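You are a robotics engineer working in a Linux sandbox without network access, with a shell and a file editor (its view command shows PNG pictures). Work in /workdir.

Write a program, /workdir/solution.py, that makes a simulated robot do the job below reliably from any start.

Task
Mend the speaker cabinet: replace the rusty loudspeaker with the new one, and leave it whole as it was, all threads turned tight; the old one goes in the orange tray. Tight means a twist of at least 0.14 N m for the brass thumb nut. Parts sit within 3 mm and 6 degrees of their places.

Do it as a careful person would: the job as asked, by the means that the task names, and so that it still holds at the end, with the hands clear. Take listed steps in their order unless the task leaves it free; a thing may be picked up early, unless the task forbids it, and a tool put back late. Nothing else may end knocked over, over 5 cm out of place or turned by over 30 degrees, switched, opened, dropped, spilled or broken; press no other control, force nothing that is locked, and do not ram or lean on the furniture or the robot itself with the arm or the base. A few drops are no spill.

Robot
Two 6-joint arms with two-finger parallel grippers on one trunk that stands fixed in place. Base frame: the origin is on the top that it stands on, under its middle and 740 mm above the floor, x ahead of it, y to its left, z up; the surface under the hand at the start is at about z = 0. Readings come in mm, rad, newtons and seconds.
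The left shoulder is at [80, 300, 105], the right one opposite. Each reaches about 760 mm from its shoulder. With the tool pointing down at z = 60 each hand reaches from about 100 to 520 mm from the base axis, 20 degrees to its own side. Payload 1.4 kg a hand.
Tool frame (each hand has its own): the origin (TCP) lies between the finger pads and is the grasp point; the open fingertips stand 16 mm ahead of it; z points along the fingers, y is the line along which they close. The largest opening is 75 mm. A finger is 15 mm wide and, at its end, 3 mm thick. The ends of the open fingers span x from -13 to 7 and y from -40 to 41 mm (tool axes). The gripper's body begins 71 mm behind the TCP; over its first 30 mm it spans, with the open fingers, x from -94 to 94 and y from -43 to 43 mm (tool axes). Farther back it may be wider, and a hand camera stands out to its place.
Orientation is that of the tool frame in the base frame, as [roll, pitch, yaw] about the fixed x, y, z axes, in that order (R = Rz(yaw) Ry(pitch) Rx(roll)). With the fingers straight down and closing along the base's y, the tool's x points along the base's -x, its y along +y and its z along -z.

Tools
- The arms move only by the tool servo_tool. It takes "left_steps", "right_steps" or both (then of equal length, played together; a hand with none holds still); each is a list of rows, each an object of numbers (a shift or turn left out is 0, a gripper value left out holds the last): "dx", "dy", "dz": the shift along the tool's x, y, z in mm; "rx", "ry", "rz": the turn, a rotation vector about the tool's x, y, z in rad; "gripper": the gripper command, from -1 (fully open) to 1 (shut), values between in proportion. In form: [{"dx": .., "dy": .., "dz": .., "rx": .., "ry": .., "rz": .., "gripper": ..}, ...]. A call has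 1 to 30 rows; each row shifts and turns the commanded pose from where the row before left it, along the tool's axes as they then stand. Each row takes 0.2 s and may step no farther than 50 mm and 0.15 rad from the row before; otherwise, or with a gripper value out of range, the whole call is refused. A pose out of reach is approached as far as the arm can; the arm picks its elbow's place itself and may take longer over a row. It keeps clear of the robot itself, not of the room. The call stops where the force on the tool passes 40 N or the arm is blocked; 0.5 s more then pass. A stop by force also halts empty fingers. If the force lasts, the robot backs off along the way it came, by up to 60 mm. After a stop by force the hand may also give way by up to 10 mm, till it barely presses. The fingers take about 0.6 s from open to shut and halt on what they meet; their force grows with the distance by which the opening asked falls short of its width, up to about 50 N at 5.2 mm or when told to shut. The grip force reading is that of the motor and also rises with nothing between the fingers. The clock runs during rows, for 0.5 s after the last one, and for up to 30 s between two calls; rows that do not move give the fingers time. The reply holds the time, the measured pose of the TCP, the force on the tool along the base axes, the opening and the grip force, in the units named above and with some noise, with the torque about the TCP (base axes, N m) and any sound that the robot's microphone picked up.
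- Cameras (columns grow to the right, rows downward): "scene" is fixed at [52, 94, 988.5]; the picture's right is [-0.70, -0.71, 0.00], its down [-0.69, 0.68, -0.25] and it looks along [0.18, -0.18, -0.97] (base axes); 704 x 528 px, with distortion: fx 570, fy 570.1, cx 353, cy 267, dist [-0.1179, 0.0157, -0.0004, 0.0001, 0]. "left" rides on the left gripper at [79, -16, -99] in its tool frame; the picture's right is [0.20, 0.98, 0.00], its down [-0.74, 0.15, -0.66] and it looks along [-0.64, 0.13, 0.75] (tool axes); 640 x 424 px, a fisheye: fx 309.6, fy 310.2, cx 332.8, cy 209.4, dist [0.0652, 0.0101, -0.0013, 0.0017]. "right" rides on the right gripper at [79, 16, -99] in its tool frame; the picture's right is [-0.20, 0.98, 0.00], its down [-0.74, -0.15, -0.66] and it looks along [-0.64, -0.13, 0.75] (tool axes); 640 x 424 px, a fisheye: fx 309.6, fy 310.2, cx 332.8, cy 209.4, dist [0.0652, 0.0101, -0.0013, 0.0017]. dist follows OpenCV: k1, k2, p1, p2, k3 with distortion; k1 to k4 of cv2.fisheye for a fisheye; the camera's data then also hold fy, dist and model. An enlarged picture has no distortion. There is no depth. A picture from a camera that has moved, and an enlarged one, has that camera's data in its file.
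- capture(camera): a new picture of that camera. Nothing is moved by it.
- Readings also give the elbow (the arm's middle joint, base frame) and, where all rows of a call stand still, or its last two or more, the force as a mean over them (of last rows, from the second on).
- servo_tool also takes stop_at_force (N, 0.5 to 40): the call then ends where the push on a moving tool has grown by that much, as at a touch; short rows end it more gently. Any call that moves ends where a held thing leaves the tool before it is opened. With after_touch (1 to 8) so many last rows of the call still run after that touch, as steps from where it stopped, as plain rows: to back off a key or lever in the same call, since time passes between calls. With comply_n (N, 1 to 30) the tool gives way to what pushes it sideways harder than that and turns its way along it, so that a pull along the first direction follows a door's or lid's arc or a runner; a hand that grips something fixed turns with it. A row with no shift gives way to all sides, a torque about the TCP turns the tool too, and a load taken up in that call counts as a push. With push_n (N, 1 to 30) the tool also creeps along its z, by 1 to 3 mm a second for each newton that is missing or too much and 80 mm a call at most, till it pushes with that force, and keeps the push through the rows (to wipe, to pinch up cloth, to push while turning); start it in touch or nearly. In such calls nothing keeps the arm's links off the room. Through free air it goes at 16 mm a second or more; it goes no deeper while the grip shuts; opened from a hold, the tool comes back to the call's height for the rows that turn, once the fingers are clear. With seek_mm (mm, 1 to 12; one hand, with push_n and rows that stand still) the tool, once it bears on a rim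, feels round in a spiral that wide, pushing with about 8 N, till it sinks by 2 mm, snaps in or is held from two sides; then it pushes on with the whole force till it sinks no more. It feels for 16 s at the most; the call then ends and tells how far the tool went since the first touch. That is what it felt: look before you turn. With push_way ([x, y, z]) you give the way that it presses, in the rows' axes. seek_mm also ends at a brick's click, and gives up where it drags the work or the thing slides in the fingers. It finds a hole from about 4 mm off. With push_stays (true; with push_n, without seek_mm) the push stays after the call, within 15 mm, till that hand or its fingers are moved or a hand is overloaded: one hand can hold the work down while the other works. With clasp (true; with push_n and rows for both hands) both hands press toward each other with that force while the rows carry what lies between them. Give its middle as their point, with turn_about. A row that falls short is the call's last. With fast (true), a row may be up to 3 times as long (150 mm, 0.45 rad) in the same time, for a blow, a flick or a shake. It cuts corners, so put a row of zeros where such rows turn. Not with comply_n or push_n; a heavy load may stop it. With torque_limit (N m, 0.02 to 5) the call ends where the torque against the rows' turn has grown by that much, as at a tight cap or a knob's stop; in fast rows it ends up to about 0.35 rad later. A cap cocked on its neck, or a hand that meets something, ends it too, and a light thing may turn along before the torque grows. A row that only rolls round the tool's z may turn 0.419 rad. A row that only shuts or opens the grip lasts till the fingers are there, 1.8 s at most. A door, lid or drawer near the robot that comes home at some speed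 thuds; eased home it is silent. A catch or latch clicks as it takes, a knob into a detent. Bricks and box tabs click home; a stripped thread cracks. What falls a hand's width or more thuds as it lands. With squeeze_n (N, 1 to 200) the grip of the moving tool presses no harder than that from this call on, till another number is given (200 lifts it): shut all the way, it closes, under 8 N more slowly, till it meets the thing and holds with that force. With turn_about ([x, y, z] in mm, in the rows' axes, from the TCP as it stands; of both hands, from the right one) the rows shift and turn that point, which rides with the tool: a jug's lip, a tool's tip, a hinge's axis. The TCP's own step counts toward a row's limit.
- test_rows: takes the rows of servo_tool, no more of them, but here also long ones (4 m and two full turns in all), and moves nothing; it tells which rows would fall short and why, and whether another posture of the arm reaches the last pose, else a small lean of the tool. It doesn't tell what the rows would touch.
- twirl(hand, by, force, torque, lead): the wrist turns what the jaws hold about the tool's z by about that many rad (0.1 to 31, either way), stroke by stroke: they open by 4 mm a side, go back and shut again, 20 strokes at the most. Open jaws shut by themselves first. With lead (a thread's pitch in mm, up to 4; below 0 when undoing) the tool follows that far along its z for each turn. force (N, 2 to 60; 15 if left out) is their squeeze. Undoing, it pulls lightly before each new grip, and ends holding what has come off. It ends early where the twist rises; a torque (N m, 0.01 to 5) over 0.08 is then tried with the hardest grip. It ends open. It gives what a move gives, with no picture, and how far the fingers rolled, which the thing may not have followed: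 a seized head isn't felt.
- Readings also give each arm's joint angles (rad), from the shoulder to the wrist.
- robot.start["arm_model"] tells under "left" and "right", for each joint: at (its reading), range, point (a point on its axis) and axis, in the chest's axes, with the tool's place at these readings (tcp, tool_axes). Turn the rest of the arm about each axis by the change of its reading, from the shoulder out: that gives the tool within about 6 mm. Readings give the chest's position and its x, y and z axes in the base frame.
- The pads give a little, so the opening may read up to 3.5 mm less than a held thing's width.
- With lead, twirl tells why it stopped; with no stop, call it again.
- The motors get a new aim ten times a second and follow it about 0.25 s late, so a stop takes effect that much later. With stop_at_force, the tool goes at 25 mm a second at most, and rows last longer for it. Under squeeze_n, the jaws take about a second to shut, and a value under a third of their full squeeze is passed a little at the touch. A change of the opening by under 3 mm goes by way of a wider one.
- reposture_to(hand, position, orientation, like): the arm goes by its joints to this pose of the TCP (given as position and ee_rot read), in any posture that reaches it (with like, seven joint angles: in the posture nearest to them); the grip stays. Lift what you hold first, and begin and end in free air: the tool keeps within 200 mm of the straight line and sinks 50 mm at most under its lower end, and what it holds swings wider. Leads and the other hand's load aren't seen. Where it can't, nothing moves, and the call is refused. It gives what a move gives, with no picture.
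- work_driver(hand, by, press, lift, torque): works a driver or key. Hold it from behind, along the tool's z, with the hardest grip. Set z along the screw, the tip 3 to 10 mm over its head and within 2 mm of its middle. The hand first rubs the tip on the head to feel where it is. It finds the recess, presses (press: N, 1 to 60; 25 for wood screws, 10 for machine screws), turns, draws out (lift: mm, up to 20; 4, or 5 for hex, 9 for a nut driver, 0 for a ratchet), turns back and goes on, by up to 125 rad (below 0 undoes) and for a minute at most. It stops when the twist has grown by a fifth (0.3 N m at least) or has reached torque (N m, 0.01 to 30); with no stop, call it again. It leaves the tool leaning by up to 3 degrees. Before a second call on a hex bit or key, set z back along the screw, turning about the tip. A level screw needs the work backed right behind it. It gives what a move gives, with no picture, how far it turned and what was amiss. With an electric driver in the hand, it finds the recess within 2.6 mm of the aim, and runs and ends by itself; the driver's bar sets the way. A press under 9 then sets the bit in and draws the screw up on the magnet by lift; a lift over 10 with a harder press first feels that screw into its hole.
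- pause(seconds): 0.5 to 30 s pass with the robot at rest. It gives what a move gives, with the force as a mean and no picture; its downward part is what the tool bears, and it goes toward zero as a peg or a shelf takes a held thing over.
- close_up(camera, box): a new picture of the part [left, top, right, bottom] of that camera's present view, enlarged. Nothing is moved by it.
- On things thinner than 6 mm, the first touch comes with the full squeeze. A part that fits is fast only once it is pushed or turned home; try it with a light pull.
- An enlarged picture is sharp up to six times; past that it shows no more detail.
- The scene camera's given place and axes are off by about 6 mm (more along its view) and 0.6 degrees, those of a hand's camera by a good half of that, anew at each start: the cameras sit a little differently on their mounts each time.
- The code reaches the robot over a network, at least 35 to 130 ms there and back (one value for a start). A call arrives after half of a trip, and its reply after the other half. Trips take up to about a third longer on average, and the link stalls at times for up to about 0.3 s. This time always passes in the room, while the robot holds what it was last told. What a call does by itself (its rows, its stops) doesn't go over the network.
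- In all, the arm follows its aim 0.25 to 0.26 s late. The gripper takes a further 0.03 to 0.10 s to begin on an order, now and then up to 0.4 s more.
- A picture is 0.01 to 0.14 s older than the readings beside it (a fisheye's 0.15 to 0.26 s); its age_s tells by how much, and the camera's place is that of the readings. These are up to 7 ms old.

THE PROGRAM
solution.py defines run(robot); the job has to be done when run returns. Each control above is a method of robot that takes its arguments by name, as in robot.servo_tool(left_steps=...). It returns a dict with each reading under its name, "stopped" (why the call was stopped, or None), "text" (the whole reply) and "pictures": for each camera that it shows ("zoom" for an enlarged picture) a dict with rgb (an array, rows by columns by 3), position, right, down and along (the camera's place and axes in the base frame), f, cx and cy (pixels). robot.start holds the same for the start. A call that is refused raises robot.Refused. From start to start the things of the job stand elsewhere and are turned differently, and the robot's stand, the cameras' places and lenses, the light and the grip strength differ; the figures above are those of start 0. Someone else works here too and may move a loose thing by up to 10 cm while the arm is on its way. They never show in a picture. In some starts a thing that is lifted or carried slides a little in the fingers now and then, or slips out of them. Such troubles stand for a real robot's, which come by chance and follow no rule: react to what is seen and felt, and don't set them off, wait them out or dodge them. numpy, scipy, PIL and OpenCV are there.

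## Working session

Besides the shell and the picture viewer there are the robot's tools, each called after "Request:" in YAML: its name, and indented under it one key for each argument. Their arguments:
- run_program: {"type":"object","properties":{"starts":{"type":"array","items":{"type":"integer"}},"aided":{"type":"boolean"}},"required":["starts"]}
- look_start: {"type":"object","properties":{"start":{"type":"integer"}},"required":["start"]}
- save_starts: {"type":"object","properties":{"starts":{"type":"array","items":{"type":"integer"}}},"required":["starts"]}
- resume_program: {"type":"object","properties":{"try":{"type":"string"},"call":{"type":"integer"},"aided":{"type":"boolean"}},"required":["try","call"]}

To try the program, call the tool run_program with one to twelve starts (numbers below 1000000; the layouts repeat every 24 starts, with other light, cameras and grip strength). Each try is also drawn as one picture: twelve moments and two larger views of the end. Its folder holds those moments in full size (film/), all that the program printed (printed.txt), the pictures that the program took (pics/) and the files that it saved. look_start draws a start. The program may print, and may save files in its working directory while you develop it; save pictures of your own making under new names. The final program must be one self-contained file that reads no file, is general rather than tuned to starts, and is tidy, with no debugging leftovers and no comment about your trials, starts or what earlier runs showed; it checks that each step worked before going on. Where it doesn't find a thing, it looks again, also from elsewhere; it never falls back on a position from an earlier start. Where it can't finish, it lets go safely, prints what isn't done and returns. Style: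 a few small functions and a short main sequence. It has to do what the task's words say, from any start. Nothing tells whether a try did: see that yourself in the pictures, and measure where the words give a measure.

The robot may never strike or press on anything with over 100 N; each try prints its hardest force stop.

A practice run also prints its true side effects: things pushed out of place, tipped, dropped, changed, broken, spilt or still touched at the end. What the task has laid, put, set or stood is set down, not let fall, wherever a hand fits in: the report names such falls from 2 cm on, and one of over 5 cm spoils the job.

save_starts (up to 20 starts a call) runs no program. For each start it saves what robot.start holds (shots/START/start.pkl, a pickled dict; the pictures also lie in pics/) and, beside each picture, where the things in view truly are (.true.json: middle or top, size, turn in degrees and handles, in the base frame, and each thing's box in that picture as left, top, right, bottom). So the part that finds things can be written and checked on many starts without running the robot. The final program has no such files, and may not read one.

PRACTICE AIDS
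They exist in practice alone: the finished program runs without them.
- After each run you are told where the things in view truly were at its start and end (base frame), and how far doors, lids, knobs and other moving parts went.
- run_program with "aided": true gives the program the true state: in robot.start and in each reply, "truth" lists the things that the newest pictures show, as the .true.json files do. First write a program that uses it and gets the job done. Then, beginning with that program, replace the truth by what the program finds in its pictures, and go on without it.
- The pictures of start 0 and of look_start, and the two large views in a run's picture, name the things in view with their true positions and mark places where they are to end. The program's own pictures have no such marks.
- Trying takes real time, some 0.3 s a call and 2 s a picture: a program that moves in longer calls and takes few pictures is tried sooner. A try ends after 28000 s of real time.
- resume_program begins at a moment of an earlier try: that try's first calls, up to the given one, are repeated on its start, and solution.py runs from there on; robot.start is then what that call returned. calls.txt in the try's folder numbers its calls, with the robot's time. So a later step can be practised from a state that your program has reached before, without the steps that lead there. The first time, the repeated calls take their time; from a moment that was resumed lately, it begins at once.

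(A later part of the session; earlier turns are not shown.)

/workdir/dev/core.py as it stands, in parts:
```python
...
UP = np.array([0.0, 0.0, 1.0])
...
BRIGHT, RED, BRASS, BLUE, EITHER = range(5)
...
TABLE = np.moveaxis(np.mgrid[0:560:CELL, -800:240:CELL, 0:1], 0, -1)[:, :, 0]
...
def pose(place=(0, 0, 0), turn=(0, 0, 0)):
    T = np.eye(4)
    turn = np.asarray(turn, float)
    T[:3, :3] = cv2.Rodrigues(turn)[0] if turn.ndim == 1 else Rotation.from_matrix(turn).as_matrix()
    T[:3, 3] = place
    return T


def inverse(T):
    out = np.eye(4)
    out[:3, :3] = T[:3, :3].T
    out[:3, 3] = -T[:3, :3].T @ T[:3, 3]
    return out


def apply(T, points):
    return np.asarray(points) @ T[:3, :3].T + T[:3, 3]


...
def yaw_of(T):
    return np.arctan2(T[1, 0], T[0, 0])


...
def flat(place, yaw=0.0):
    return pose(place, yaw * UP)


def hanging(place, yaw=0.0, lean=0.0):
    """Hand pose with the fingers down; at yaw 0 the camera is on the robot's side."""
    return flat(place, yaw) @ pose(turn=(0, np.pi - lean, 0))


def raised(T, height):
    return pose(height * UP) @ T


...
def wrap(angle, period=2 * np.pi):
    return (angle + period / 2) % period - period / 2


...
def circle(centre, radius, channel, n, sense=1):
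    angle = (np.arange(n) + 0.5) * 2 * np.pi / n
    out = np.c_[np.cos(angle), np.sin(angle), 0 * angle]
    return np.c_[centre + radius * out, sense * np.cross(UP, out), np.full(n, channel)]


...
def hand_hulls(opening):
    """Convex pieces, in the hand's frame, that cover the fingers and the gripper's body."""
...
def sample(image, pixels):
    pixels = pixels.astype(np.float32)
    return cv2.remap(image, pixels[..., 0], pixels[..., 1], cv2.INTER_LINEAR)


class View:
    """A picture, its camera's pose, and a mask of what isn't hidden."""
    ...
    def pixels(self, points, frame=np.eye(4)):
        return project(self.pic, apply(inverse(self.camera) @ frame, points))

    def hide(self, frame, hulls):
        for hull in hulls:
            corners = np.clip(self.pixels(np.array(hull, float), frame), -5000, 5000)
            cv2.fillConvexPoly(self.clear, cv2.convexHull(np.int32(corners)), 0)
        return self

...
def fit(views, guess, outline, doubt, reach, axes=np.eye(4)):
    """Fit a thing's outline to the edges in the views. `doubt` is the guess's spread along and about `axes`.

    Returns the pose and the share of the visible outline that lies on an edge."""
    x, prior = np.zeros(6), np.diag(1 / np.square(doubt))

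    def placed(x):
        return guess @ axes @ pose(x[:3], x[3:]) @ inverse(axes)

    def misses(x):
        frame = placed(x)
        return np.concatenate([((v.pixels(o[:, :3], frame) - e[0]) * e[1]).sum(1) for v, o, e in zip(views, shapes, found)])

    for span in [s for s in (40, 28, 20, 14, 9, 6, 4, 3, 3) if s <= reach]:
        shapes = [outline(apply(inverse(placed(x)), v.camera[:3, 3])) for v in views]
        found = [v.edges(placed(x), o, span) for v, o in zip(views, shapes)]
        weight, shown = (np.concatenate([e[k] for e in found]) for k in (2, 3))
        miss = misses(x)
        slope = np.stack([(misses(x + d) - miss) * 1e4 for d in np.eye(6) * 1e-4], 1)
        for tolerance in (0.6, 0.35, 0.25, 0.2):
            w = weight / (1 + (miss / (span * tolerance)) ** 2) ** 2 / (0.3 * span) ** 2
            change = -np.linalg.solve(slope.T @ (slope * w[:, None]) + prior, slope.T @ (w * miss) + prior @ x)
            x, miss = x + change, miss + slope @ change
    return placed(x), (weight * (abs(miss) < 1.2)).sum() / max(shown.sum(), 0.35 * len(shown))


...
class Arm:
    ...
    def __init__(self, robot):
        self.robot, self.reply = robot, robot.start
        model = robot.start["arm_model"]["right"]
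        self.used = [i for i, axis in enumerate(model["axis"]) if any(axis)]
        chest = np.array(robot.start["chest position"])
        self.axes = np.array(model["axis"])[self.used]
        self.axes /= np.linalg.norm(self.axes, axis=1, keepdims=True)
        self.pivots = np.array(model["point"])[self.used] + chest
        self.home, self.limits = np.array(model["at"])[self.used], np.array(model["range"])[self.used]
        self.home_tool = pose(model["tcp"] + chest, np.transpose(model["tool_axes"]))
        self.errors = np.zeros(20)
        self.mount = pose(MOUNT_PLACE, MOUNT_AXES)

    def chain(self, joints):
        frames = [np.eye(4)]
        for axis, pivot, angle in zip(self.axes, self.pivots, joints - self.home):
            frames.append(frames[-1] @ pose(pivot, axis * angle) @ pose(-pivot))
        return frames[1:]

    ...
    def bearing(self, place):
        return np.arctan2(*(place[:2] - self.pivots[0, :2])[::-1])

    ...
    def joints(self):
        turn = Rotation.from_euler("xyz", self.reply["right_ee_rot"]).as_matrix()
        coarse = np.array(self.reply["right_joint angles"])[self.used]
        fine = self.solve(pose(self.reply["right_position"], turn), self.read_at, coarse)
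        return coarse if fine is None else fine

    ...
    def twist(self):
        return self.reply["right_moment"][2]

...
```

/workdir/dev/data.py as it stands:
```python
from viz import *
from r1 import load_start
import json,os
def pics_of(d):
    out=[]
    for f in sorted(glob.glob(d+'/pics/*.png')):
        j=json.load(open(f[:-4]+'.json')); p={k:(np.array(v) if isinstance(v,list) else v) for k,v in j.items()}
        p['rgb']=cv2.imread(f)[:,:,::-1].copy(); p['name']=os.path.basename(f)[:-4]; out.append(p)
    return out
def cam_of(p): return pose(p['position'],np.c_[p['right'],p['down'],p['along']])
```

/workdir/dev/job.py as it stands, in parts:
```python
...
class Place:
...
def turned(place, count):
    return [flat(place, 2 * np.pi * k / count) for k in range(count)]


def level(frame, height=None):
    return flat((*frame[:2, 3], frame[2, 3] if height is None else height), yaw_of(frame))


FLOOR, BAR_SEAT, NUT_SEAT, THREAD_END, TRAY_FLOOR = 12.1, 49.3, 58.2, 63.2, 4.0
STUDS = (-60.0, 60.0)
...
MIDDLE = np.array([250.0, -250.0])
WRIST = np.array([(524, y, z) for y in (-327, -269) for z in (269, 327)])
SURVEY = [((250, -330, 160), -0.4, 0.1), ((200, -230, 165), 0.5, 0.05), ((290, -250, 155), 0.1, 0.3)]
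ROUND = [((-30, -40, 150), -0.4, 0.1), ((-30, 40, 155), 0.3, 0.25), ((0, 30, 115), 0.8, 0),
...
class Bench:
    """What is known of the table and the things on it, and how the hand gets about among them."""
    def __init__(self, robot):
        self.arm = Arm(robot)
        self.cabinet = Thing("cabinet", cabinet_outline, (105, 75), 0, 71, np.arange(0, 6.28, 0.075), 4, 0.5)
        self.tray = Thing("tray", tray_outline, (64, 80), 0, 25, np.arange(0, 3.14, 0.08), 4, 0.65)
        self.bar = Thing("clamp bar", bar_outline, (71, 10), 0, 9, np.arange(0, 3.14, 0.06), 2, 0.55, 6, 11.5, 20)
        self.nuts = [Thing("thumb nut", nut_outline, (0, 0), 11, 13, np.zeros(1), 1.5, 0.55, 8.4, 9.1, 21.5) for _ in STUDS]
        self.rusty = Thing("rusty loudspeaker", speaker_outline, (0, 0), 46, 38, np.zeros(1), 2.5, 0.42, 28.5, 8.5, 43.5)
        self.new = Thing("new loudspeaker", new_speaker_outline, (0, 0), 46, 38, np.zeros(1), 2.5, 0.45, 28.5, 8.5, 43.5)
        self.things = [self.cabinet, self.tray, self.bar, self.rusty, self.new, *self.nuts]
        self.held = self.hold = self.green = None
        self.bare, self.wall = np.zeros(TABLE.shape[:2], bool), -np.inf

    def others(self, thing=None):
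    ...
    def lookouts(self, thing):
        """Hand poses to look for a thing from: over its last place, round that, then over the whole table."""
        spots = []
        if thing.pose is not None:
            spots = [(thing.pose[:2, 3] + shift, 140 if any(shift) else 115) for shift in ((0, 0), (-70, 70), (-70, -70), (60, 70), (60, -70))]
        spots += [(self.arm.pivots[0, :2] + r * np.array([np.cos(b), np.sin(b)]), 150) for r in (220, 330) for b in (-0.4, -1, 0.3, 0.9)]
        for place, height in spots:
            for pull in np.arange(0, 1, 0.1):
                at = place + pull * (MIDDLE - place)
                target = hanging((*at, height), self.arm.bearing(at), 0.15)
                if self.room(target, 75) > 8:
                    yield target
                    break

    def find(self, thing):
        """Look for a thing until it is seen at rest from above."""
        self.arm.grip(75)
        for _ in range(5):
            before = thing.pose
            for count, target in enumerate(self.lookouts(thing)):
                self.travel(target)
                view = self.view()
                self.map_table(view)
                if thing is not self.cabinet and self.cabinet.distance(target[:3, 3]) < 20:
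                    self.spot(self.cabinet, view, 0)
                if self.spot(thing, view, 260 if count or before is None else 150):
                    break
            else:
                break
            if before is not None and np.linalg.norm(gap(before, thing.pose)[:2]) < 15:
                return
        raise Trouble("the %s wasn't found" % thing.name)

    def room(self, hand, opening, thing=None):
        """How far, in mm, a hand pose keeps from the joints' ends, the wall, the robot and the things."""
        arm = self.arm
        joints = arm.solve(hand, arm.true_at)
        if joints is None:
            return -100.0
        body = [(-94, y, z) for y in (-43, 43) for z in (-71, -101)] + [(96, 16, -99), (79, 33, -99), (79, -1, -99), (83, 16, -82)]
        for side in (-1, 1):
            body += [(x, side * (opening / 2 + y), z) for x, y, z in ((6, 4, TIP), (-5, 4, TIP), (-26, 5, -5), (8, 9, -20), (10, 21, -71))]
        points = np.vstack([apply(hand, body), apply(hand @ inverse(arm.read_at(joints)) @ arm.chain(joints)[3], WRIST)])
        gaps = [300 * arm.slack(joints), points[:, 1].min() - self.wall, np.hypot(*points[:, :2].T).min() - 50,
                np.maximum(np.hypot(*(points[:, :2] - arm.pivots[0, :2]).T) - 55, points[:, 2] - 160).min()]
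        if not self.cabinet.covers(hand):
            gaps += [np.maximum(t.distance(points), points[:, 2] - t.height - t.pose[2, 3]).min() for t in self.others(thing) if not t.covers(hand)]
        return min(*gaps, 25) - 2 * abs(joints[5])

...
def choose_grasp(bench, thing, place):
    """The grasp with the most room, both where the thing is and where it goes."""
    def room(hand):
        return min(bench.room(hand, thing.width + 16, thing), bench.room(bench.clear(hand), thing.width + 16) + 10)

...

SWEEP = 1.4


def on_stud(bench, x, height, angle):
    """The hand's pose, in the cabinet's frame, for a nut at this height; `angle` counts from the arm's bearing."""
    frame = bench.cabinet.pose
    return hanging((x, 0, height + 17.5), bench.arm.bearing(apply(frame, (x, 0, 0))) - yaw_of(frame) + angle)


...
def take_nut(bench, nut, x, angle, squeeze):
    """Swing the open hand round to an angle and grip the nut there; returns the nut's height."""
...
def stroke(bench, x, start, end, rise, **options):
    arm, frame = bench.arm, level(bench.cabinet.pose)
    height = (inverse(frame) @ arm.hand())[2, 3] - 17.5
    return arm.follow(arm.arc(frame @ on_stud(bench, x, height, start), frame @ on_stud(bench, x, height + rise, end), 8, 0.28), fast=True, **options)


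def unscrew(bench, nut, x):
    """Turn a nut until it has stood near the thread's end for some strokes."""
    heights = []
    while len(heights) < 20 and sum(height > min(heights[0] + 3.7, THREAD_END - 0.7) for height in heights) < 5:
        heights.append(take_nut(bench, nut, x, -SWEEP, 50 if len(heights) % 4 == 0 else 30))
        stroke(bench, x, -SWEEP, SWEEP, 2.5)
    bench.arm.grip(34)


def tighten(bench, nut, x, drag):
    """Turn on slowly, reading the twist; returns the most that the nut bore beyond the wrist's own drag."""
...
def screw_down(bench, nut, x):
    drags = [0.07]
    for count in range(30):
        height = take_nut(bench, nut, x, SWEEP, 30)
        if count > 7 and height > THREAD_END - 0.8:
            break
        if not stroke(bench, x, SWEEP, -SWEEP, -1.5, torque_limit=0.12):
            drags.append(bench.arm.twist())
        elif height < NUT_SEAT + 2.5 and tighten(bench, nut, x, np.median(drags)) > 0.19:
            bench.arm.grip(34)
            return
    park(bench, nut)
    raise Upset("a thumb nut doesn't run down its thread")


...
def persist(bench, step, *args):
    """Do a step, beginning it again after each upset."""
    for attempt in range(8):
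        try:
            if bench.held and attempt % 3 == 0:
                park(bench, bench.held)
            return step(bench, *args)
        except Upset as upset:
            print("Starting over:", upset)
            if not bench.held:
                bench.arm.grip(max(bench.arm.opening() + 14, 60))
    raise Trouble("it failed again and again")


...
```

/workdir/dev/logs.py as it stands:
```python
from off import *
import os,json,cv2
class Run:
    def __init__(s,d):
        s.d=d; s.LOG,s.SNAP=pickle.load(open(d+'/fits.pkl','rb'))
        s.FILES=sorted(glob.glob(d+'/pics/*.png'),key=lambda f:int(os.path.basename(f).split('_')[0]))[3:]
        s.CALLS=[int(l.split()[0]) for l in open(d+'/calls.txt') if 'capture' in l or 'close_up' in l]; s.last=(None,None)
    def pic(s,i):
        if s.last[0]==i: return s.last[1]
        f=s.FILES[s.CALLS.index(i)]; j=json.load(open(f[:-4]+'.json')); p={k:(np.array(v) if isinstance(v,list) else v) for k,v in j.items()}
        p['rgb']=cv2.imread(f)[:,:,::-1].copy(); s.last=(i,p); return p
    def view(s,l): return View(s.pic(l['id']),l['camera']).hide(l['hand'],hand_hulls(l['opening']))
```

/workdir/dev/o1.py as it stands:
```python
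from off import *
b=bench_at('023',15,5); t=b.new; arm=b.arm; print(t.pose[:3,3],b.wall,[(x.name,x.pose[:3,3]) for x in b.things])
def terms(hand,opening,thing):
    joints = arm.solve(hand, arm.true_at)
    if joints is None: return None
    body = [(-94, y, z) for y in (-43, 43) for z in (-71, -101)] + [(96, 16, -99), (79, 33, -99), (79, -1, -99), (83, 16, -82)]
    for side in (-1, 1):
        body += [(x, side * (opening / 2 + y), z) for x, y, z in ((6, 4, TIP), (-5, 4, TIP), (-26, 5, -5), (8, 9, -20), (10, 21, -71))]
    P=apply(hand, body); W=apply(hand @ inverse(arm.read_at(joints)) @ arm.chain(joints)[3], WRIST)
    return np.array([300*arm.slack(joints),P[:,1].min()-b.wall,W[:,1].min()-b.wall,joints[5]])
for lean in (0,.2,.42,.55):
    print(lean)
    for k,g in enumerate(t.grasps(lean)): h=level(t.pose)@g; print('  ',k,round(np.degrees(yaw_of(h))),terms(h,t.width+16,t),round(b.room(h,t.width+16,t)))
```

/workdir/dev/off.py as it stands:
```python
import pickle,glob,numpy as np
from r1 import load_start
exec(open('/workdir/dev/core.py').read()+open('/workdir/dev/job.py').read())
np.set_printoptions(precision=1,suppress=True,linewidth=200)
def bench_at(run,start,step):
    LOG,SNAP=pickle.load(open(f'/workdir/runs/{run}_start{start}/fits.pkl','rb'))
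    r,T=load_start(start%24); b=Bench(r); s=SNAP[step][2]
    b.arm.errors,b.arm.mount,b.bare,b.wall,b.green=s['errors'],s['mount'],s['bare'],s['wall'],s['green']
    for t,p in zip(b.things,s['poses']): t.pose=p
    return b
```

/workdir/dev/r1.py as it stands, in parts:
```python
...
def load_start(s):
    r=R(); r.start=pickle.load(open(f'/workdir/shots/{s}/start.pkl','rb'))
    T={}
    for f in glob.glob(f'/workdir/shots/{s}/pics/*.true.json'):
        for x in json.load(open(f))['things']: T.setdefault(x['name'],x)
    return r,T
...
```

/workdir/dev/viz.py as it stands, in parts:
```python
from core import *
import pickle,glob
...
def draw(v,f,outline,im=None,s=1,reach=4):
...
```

View /workdir/v/b.png

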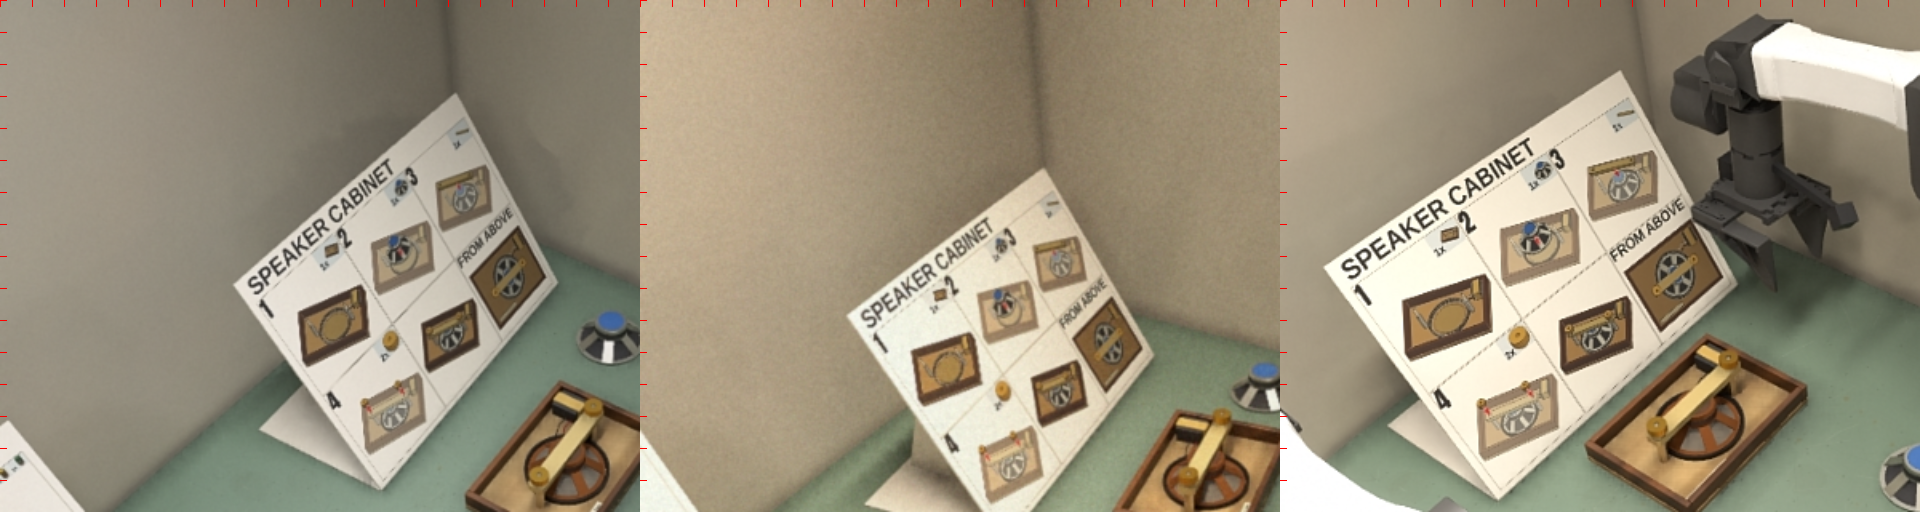

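```bash
cd /workdir/dev; cat > o6.py <<'E'
from logs import *
from data import cam_of
from scipy.optimize import least_squares
P={1:[(382,489),(558,284),(456,93),(233,285)],4:[(1498-1280,500),(1740-1280,285),(1620-1280,70),(1324-1280,267)]}
for s,px in P.items():
    r,T=load_start(s); p=r.start['pictures']['scene']; v=View(p,cam_of(p))
    def cs(x):
        F=flat((x[0],x[1],0),x[2]); return apply(F,[(0,x[3]/2,0),(0,-x[3]/2,0),(x[4],-x[3]/2,x[5]),(x[4],x[3]/2,x[5])])
    x=least_squares(lambda x:(v.pixels(cs(x))-np.array(px)/1.6).ravel(),[480,-300,0,400,150,200]); print(s,x.x,x.fun,cs(x.x))
# bottom edge in all starts from white region on table plane
E
python3 o6.py
```

```text
1 [ 514.8 -429.1    0.1  421.3  151.6  261.3] [-0.2  0.5  0.1 -0.4 -0.2  0.3  0.2 -0.4] [[ 500.3 -219.     0. ]
 [ 529.4 -639.3    0. ]
 [ 680.7 -628.8  261.3]
 [ 651.6 -208.5  261.3]]
4 [ 522.9 -125.4   -0.   418.3  153.8  256.8] [ 0.3  0.2 -0.3 -0.3  0.3  0.5 -0.3 -0.3] [[ 525.6   83.7    0. ]
 [ 520.3 -334.5    0. ]
 [ 674.  -336.5  256.8]
 [ 679.4   81.8  256.8]]
```

```bash
cd /workdir/dev; cp core.py core_v2.py; cp job.py job_v2.py; python3 - <<'E'
import re
c=open('core.py').read(); j=open('job.py').read()
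def rep(s,a,b):
    assert s.count(a)==1,(s.count(a),a); return s.replace(a,b)
c=rep(c,"""    return placed(x), (weight * (abs(miss) < 1.2)).sum() / max(shown.sum(), 0.35 * len(shown))""",
"""    near = abs(miss) < np.where(np.vstack(shapes)[:, 6] == BRASS, 2, 1.2)
    return placed(x), (weight * near).sum() / max(shown.sum(), 0.35 * len(shown))""")
c=rep(c,"""        self.errors = np.zeros(20)
""","""        self.wrist = [self.pivots[4] - 43 * self.axes[4] + a * self.axes[3] + b * UP for a in (-29, 29) for b in (-29, 29)]
        self.errors = np.zeros(20)
""")
j=rep(j,"WRIST = np.array([(524, y, z) for y in (-327, -269) for z in (269, 327)])\n","")
j=rep(j,"arm.chain(joints)[3], WRIST)","arm.chain(joints)[3], arm.wrist)")
j=rep(j,"np.zeros(1), 1.5, 0.55, 8.4","np.zeros(1), 1.5, 0.6, 8.4")
j=rep(j,"        self.held = self.hold = self.green = None\n","        self.held = self.hold = self.green = None\n        self.side = 0.0\n")
j=rep(j,"- 2 * abs(joints[5])","- 2 * abs(joints[5] - self.side)")
j=rep(j,"for r in (220, 330) for b in (-0.4, -1, 0.3, 0.9)]","for r in (230, 140, 330) for b in (-0.4, -1, 0.3, 0.9)]")
j=rep(j,"target = hanging((*at, height), self.arm.bearing(at), 0.15)","target = hanging((*at, height), self.arm.bearing(at) - self.side / 2, 0.1)")
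j=rep(j,'''    """Turn a nut until it has stood near the thread's end for some strokes."""
    heights = []
    while len(heights) < 20 and sum(height > min(heights[0] + 3.7, THREAD_END - 0.7) for height in heights) < 5:
        heights.append(take_nut(bench, nut, x, -SWEEP, 50 if len(heights) % 4 == 0 else 30))
''','''    """Turn a nut up to the thread's end, and some strokes more."""
    for count in range(max(round((THREAD_END - nut.pose[2, 3]) / PITCH * np.pi / SWEEP) + 3, 6)):
        take_nut(bench, nut, x, -SWEEP, 50 if count % 4 == 0 else 30)
''')
j=rep(j,"SWEEP = 1.4\n","PITCH, SWEEP = 0.8, 1.4\n")
j=rep(j,'''    drags = [0.07]
    for count in range(30):
        height = take_nut(bench, nut, x, SWEEP, 30)
        if count > 7 and height > THREAD_END - 0.8:
            break
        if not stroke(bench, x, SWEEP, -SWEEP, -1.5, torque_limit=0.12):
            drags.append(bench.arm.twist())
        elif height < NUT_SEAT + 2.5 and tighten(bench, nut, x, np.median(drags)) > 0.19:
''','''    heights, drags = [], [0.07]
    while len(heights) < 13 or len(heights) < 30 and np.mean(heights[-3:]) < np.mean(heights[:3]) - 1.2:
        heights.append(take_nut(bench, nut, x, SWEEP, 30))
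        if not stroke(bench, x, SWEEP, -SWEEP, -1.5, torque_limit=0.12):
            drags.append(bench.arm.twist())
        elif (heights[-1] < NUT_SEAT + 2.5 or len(heights) > 13) and tighten(bench, nut, x, np.median(drags)) > 0.19:
''')
j=rep(j,'''    for attempt in range(8):
        try:
''','''    for attempt, side in enumerate((0, 0, 0.8, -0.8, 0.4, -0.4, 1.2, -1.2)):
        bench.side = side
        try:
''')
open('core.py','w').write(c); open('job.py','w').write(j)
E
python3 o1.py 2>&1 | tail -1; cat > o7.py <<'E'
from logs import *
# choose_grasp over all layouts, and coverage of the lookouts
for s in range(24):
    r,T=load_start(s); b=Bench(r); 
    n=T.get('new loudspeaker'); c=T['speaker cabinet']; print(s,n and n['centre'],c['centre'],c['yaw'],T.get('orange tray',{}).get('top'))
b=bench_at('023',15,5); 
g=choose_grasp(b,b.new,Place(b.cabinet, turned(FLOOR * UP, 6), 9, 0.8, 2.5)); print(np.degrees(yaw_of(b.new.pose@g)),g[2,2],b.room(level(b.new.pose)@g,59.5,b.new))
ims=[]
for wall in (-440,-690):
    b.wall=wall; b.new.pose=None; b.arm.reply=dict(b.arm.reply,right_gripper_width=75)
    cnt=np.zeros(TABLE.shape[:2])
    for t in b.lookouts(b.new):
        v=View(b.arm.reply['pictures']['right'],t@b.arm.mount).hide(t,hand_hulls(75))
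        ok=np.mean([ (sample(v.clear,v.pixels(TABLE+p))>0)&(apply(inverse(v.camera),TABLE+p)[...,2]>0) for p in list(circle((0,0,0),46,0,8)[:,:3])+list(circle((0,0,38),20,0,8)[:,:3])],0)>.85
        ok&=(abs(TABLE[...,:2]-t[:2,3])<260).all(-1); cnt+=ok; print(t[:3,3])
    im=cv2.applyColorMap(np.uint8(np.minimum(cnt,5)*50),cv2.COLORMAP_JET); im[cnt==0]=0; im[15,125]=255; im[0,200]=255
    for s in range(24):
        r,T=load_start(s); n=T.get('new loudspeaker')
        if n: im[int(n['centre'][0]/4),int((n['centre'][1]+800)/4)]=255
    ims.append(cv2.resize(im[::-1,::-1],None,fx=3,fy=3,interpolation=0))
cv2.imwrite('../v/b.png',np.hstack(ims))
E
python3 o7.py
```

```text
NameError: name 'WRIST' is not defined
0 [229.0, -344.0, 19.0] [289.0, -101.0, 36.0] -78.0 [285.0, 97.0, 4.0]
1 [402.0, -574.0, 19.0] [323.0, -352.0, 36.0] -87.0 [285.0, -153.0, 4.0]
2 [207.0, -583.0, 19.0] [234.0, -351.0, 36.0] -97.0 [235.0, -153.0, 4.0]
3 [250.0, -330.0, 19.0] [246.0, -111.0, 36.0] -86.0 [285.0, 97.0, 4.0]
4 [166.0, -204.0, 19.0] [410.0, -122.0, 36.0] -91.0 [285.0, 97.0, 4.0]
5 [145.0, -564.0, 19.0] [364.0, -401.0, 36.0] -77.0 [235.0, -153.0, 4.0]
6 [340.0, -340.0, 19.0] [234.0, -111.0, 36.0] -81.0 [285.0, 97.0, 4.0]
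7 [193.0, -569.0, 19.0] [253.0, -363.0, 36.0] -77.0 [235.0, -153.0, 4.0]
8 [150.0, -505.0, 19.0] [386.0, -307.0, 36.0] -97.0 [285.0, -103.0, 4.0]
9 [330.0, -579.0, 19.0] [306.0, -363.0, 36.0] -81.0 [285.0, -153.0, 4.0]
10 [220.0, -574.0, 19.0] [320.0, -362.0, 36.0] -91.0 [285.0, -153.0, 4.0]
11 [183.0, -535.0, 19.0] [367.0, -338.0, 36.0] -101.0 [285.0, -103.0, 4.0]
12 [281.0, -553.0, 19.0] [280.0, -359.0, 36.0] -91.0 [285.0, -153.0, 4.0]
13 [284.0, -514.0, 19.0] [310.0, -299.0, 36.0] -93.0 [285.0, -103.0, 4.0]
14 [276.0, -350.0, 19.0] [242.0, -102.0, 36.0] -86.0 [285.0, 97.0, 4.0]
15 [238.0, -372.0, 19.0] [254.0, -156.0, 36.0] -116.0 [285.0, 97.0, 4.0]
16 [364.0, -330.0, 19.0] [211.0, -116.0, 36.0] -76.0 [285.0, 97.0, 4.0]
17 [234.0, -508.0, 19.0] [315.0, -316.0, 36.0] -83.0 [235.0, -103.0, 4.0]
18 [201.0, -398.0, 19.0] [346.0, -202.0, 36.0] -102.0 [285.0, -3.0, 4.0]
19 [152.0, -484.0, 19.0] [273.0, -292.0, 36.0] -93.0 [285.0, -103.0, 4.0]
20 [178.0, -434.0, 19.0] [331.0, -190.0, 36.0] -89.0 [285.0, -3.0, 4.0]
21 [373.0, -330.0, 19.0] [303.0, -98.0, 36.0] -86.0 [285.0, 97.0, 4.0]
22 [176.0, -551.0, 19.0] [265.0, -356.0, 36.0] -103.0 [285.0, -103.0, 4.0]
23 [269.0, -332.0, 19.0] [314.0, -97.0, 36.0] -84.0 [285.0, 97.0, 4.0]
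-156.18408557779946 -1.0 12.145589887423608
[ 267.5 -361.7  150. ]
[ 223.7 -347.4  150. ]
[ 279.7 -232.   150. ]
[ 203.  -119.8  150. ]
[ 188.9 -354.5  150. ]
[ 181.4 -350.7  150. ]
[ 193.7 -258.6  150. ]
[ 147.  -190.3  150. ]
[ 318.4 -357.1  150. ]
[ 246.5 -348.3  150. ]
[ 375.3 -202.5  150. ]
[265.1 -41.5 150. ]
[ 271.8 -389.6  150. ]
[ 184.3 -493.5  150. ]
[ 279.7 -232.   150. ]
[ 203.  -119.8  150. ]
[ 188.9 -354.5  150. ]
[ 135.6 -417.8  150. ]
[ 193.7 -258.6  150. ]
[ 147.  -190.3  150. ]
[ 364.  -428.5  150. ]
[ 239.5 -544.9  150. ]
[ 375.3 -202.5  150. ]
[265.1 -41.5 150. ]
```

View /workdir/v/b.png

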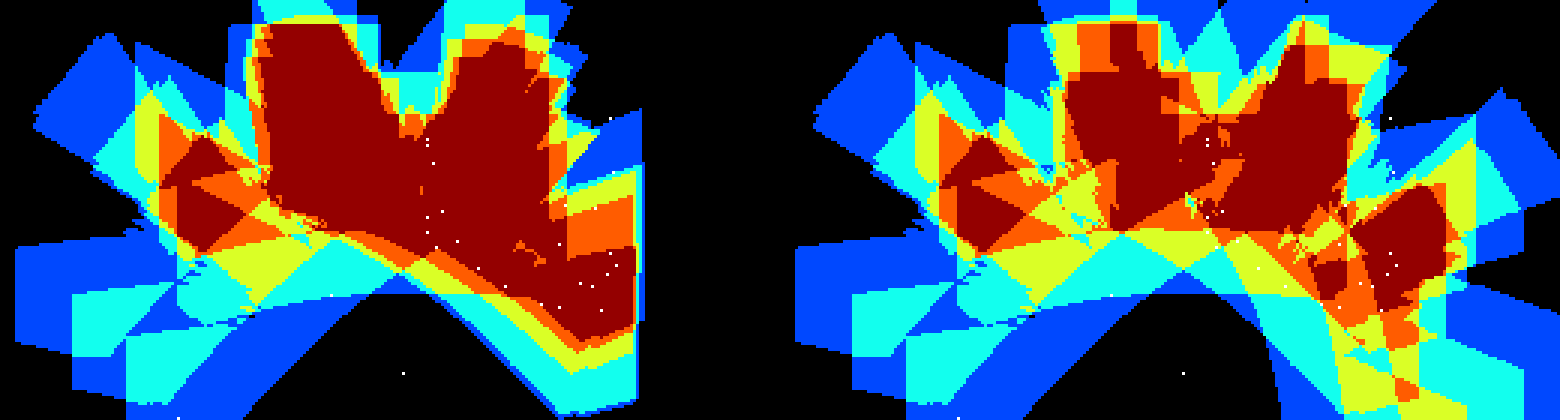

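```bash
cd /workdir/dev; python3 - <<'E'
j=open('job.py').read()
a=j.index("        spots = []\n"); b=j.index("    def find(self, thing):")
j=j[:a]+'''        spots = [(self.arm.pivots[0, :2] + reach * np.array([np.cos(b), np.sin(b)]), 150, yaw)
                 for reach, yaw in ((230, 0), (180, 1.2), (330, 0)) for b in (-0.4, -1, 0.3, 0.9)]
        if thing.pose is not None:
            shifts = ((0, 0), (-70, 70), (-70, -70), (60, 70), (60, -70))
            spots = [(thing.pose[:2, 3] + shift, 140 if any(shift) else 115, -self.side) for shift in shifts] + spots
        for place, height, yaw in spots:
            for pull in np.arange(0, 1, 0.1):
                at = place + pull * (MIDDLE - place)
                target = hanging((*at, height), self.arm.bearing(at) + yaw, 0.1)
                if self.room(target, 75) > 8:
                    yield target
                    break

'''+j[b:]
open('job.py','w').write(j)
E
python3 o7.py | tail -25
cat > o8.py <<'E'
from logs import *
import time
b0=bench_at('023',15,5)
for s in range(24):
    r,T=load_start(s); b=Bench(r); c=T['speaker cabinet']; b.arm.reply=dict(b.arm.reply,right_gripper_width=75)
    b.cabinet.pose=flat((*c['centre'][:2],0),np.radians(c['yaw'])); b.tray.pose=flat((*T['orange tray']['top'][:2],0),np.pi/2); n=T['new loudspeaker']
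    b.wall={97:-440,-3:-540,-103:-640,-153:-690}[int(b.tray.pose[1,3])]
    out=[]
    for yaw in (0,.5):
        b.new.pose=flat((*n['centre'][:2],0),yaw); P=Place(b.cabinet, turned(FLOOR * UP, 6), 9, 0.8, 2.5)
        g=choose_grasp(b,b.new,P); h=b.new.pose@g; out.append((round(np.degrees(wrap(yaw_of(h)-np.pi-b.arm.bearing(h[:,3])))),round(float(np.arccos(-g[2,2])),2),round(b.room(h,59.5,b.new)),round(max(b.room(b.cabinet.pose@p@g,59.5) for p in P.poses))))
    b.rusty.pose=raised(b.cabinet.pose,FLOOR); P=Place(b.tray, turned(TRAY_FLOOR * UP, 8), 10, 2.5, 14); g=choose_grasp(b,b.rusty,P)
    out.append((round(float(np.arccos(-g[2,2])),2),round(max(b.room(b.tray.pose@p@g,59.5) for p in P.poses))))
    out.append([round(min(b.room(b.cabinet.pose@on_stud(b,x,63,a),34) for a in np.linspace(-1.4,1.4,9))) for x in STUDS])
    print(s,out,next(b.lookouts(b.new))[:2,3]-b.new.pose[:2,3])
E
python3 o8.py
```

```text
-156.18408557779946 -1.0 12.145589887423608
[ 267.5 -361.7  150. ]
[ 223.7 -347.4  150. ]
[ 279.7 -232.   150. ]
[ 203.  -119.8  150. ]
[ 228.2 -358.1  150. ]
[ 194.4 -370.9  150. ]
[ 232.  -246.8  150. ]
[ 171.9 -159.   150. ]
[ 318.4 -357.1  150. ]
[ 246.5 -348.3  150. ]
[ 375.3 -202.5  150. ]
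[265.1 -41.5 150. ]
[ 271.8 -389.6  150. ]
[ 184.3 -493.5  150. ]
[ 279.7 -232.   150. ]
[ 203.  -119.8  150. ]
[ 225.8 -370.1  150. ]
[ 157.3 -451.5  150. ]
[ 232.  -246.8  150. ]
[ 171.9 -159.   150. ]
[ 364.  -428.5  150. ]
[ 239.5 -544.9  150. ]
[ 375.3 -202.5  150. ]
[265.1 -41.5 150. ]
0 [(37, 0.0, 24, 24), (-2, 0.0, 25, 25), (0.0, 23), [22, 23]] [0. 0.]
1 [(84, 0.0, 22, 24), (90, 0.0, 22, 25), (0.0, 25), [23, 22]] [-15.2  32.4]
2 [(85, 0.0, 22, 25), (69, 0.0, 23, 25), (0.0, 25), [23, 23]] [ 4.3 33.3]
3 [(9, 0.0, 25, 25), (-7, 0.0, 25, 25), (0.0, 23), [22, 23]] [0. 0.]
4 [(-42, 0.0, 24, 25), (-36, 0.0, 24, 24), (0.0, 23), [10, 22]] [0. 0.]
5 [(72, 0.0, 23, 25), (56, 0.0, 23, 24), (0.0, 24), [22, 22]] [0. 0.]
6 [(8, 0.0, 25, 25), (-8, 0.0, 25, 25), (0.0, 23), [22, 23]] [0. 0.]
7 [(64, 0.0, 23, 25), (70, 0.0, 23, 24), (0.0, 24), [23, 23]] [ 5.7 31.9]
8 [(44, 0.0, 24, 25), (50, 0.0, 24, 24), (0.0, 25), [22, 22]] [0. 0.]
9 [(46, 0.0, 24, 25), (52, 0.0, 23, 24), (0.0, 25), [23, 22]] [0. 0.]
10 [(60, 0.0, 23, 24), (66, 0.0, 23, 24), (0.0, 25), [23, 22]] [ 3.  32.4]
11 [(85, 0.0, 22, 25), (69, 0.0, 23, 25), (0.0, 25), [22, 22]] [ 6.7 28.5]
12 [(4, 0.0, 25, 25), (10, 0.0, 25, 24), (0.0, 25), [23, 23]] [0. 0.]
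13 [(21, 0.0, 24, 25), (27, 0.0, 24, 24), (0.0, 25), [23, 23]] [0. 0.]
14 [(13, 0.0, 25, 25), (19, 0.0, 24, 24), (0.0, 23), [22, 23]] [0. 0.]
15 [(45, 0.0, 16, 25), (51, 0.0, 17, 24), (0.0, 23), [22, 23]] [ 1.2 12.2]
16 [(6, 0.0, 25, 25), (-11, 0.0, 25, 25), (0.0, 23), [23, 23]] [0. 0.]
17 [(28, 0.0, 24, 24), (34, 0.0, 24, 25), (0.0, 25), [23, 23]] [0. 0.]
18 [(-10, 0.0, 25, 25), (-4, 0.0, 25, 25), (0.0, 25), [22, 23]] [0. 0.]
19 [(-4, 0.0, 25, 24), (2, 0.0, 25, 25), (0.0, 25), [23, 23]] [0. 0.]
20 [(49, 0.0, 24, 25), (55, 0.0, 23, 25), (0.0, 25), [22, 23]] [ 7.2 18.4]
21 [(5, 0.0, 25, 25), (-11, 0.0, 25, 25), (0.0, 23), [22, 22]] [0. 0.]
22 [(110, 0.0, 21, 25), (94, 0.0, 22, 24), (0.0, 25), [23, 23]] [14.8 60.2]
23 [(9, 0.0, 25, 25), (-8, 0.0, 25, 25), (0.0, 23), [22, 22]] [0. 0.]
```

View /workdir/v/b.png

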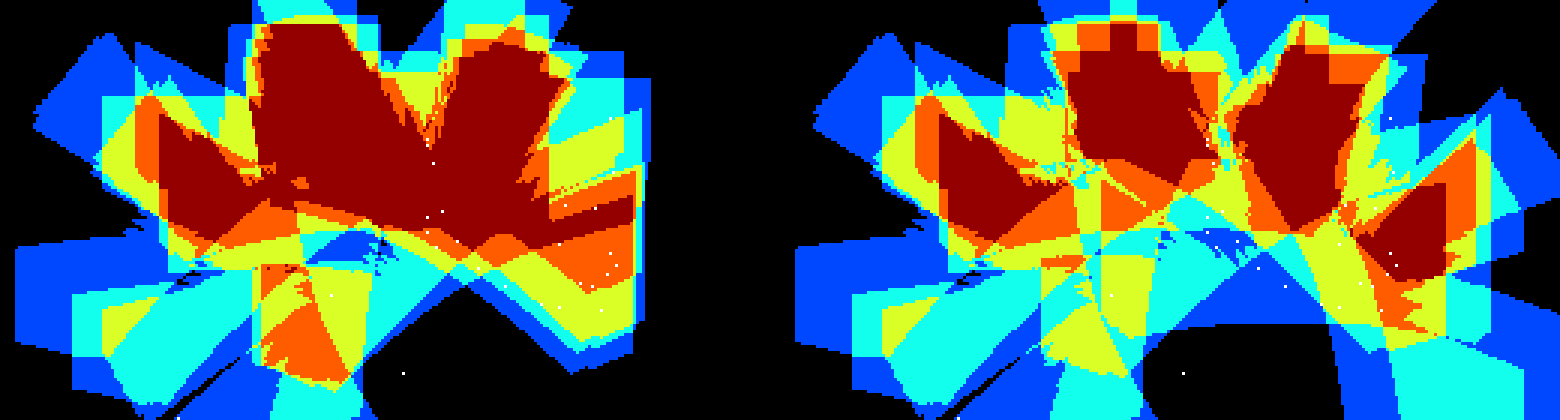

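```bash
cd /workdir/dev; sed -i 's/np.sin(b)\]), 150, yaw)$/np.sin(b)]), 150, yaw * np.sign(b))/; s/((230, 0), (180, 1.2), (330, 0))/((230, 0), (165, 1.2), (330, 0))/' job.py; python3 o7.py >/dev/null; ./mk core.py job.py hook.py
```

```text
(no output)
```

View /workdir/v/b.png

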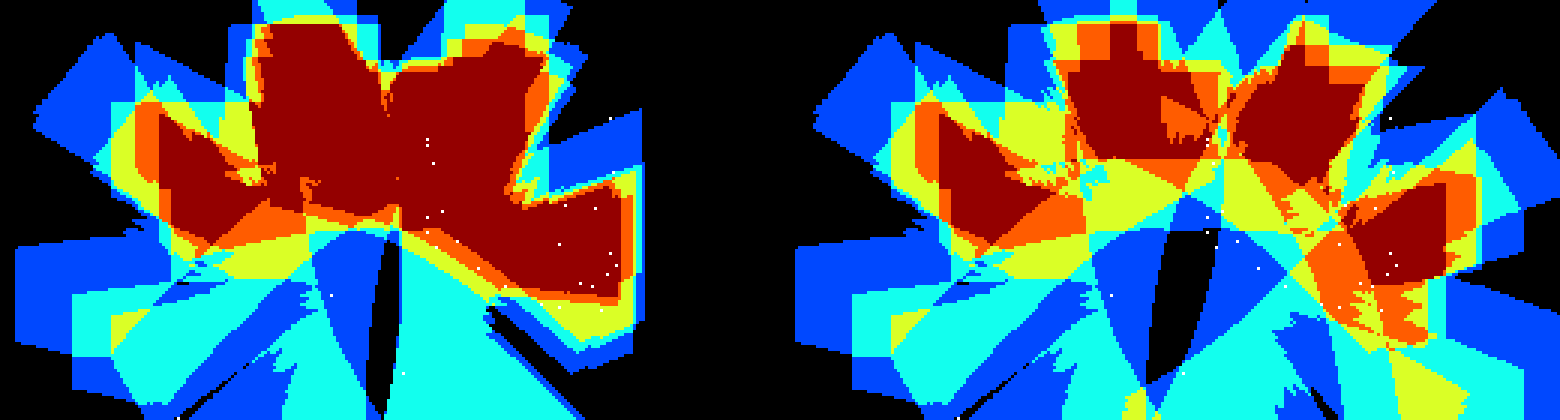

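```bash
cd /workdir/dev; sed -i 's/150, yaw \* np.sign(b))$/150, yaw)/; s/((230, 0), (165, 1.2), (330, 0))/((230, 0), (170, 1.2), (330, 0), (170, -1.2))/' job.py; grep -n "reach, yaw in" job.py; ./mk core.py job.py hook.py
```

```text
160:                 for reach, yaw in ((230, 0), (170, 1.2), (330, 0), (170, -1.2)) for b in (-0.4, -1, 0.3, 0.9)]
```

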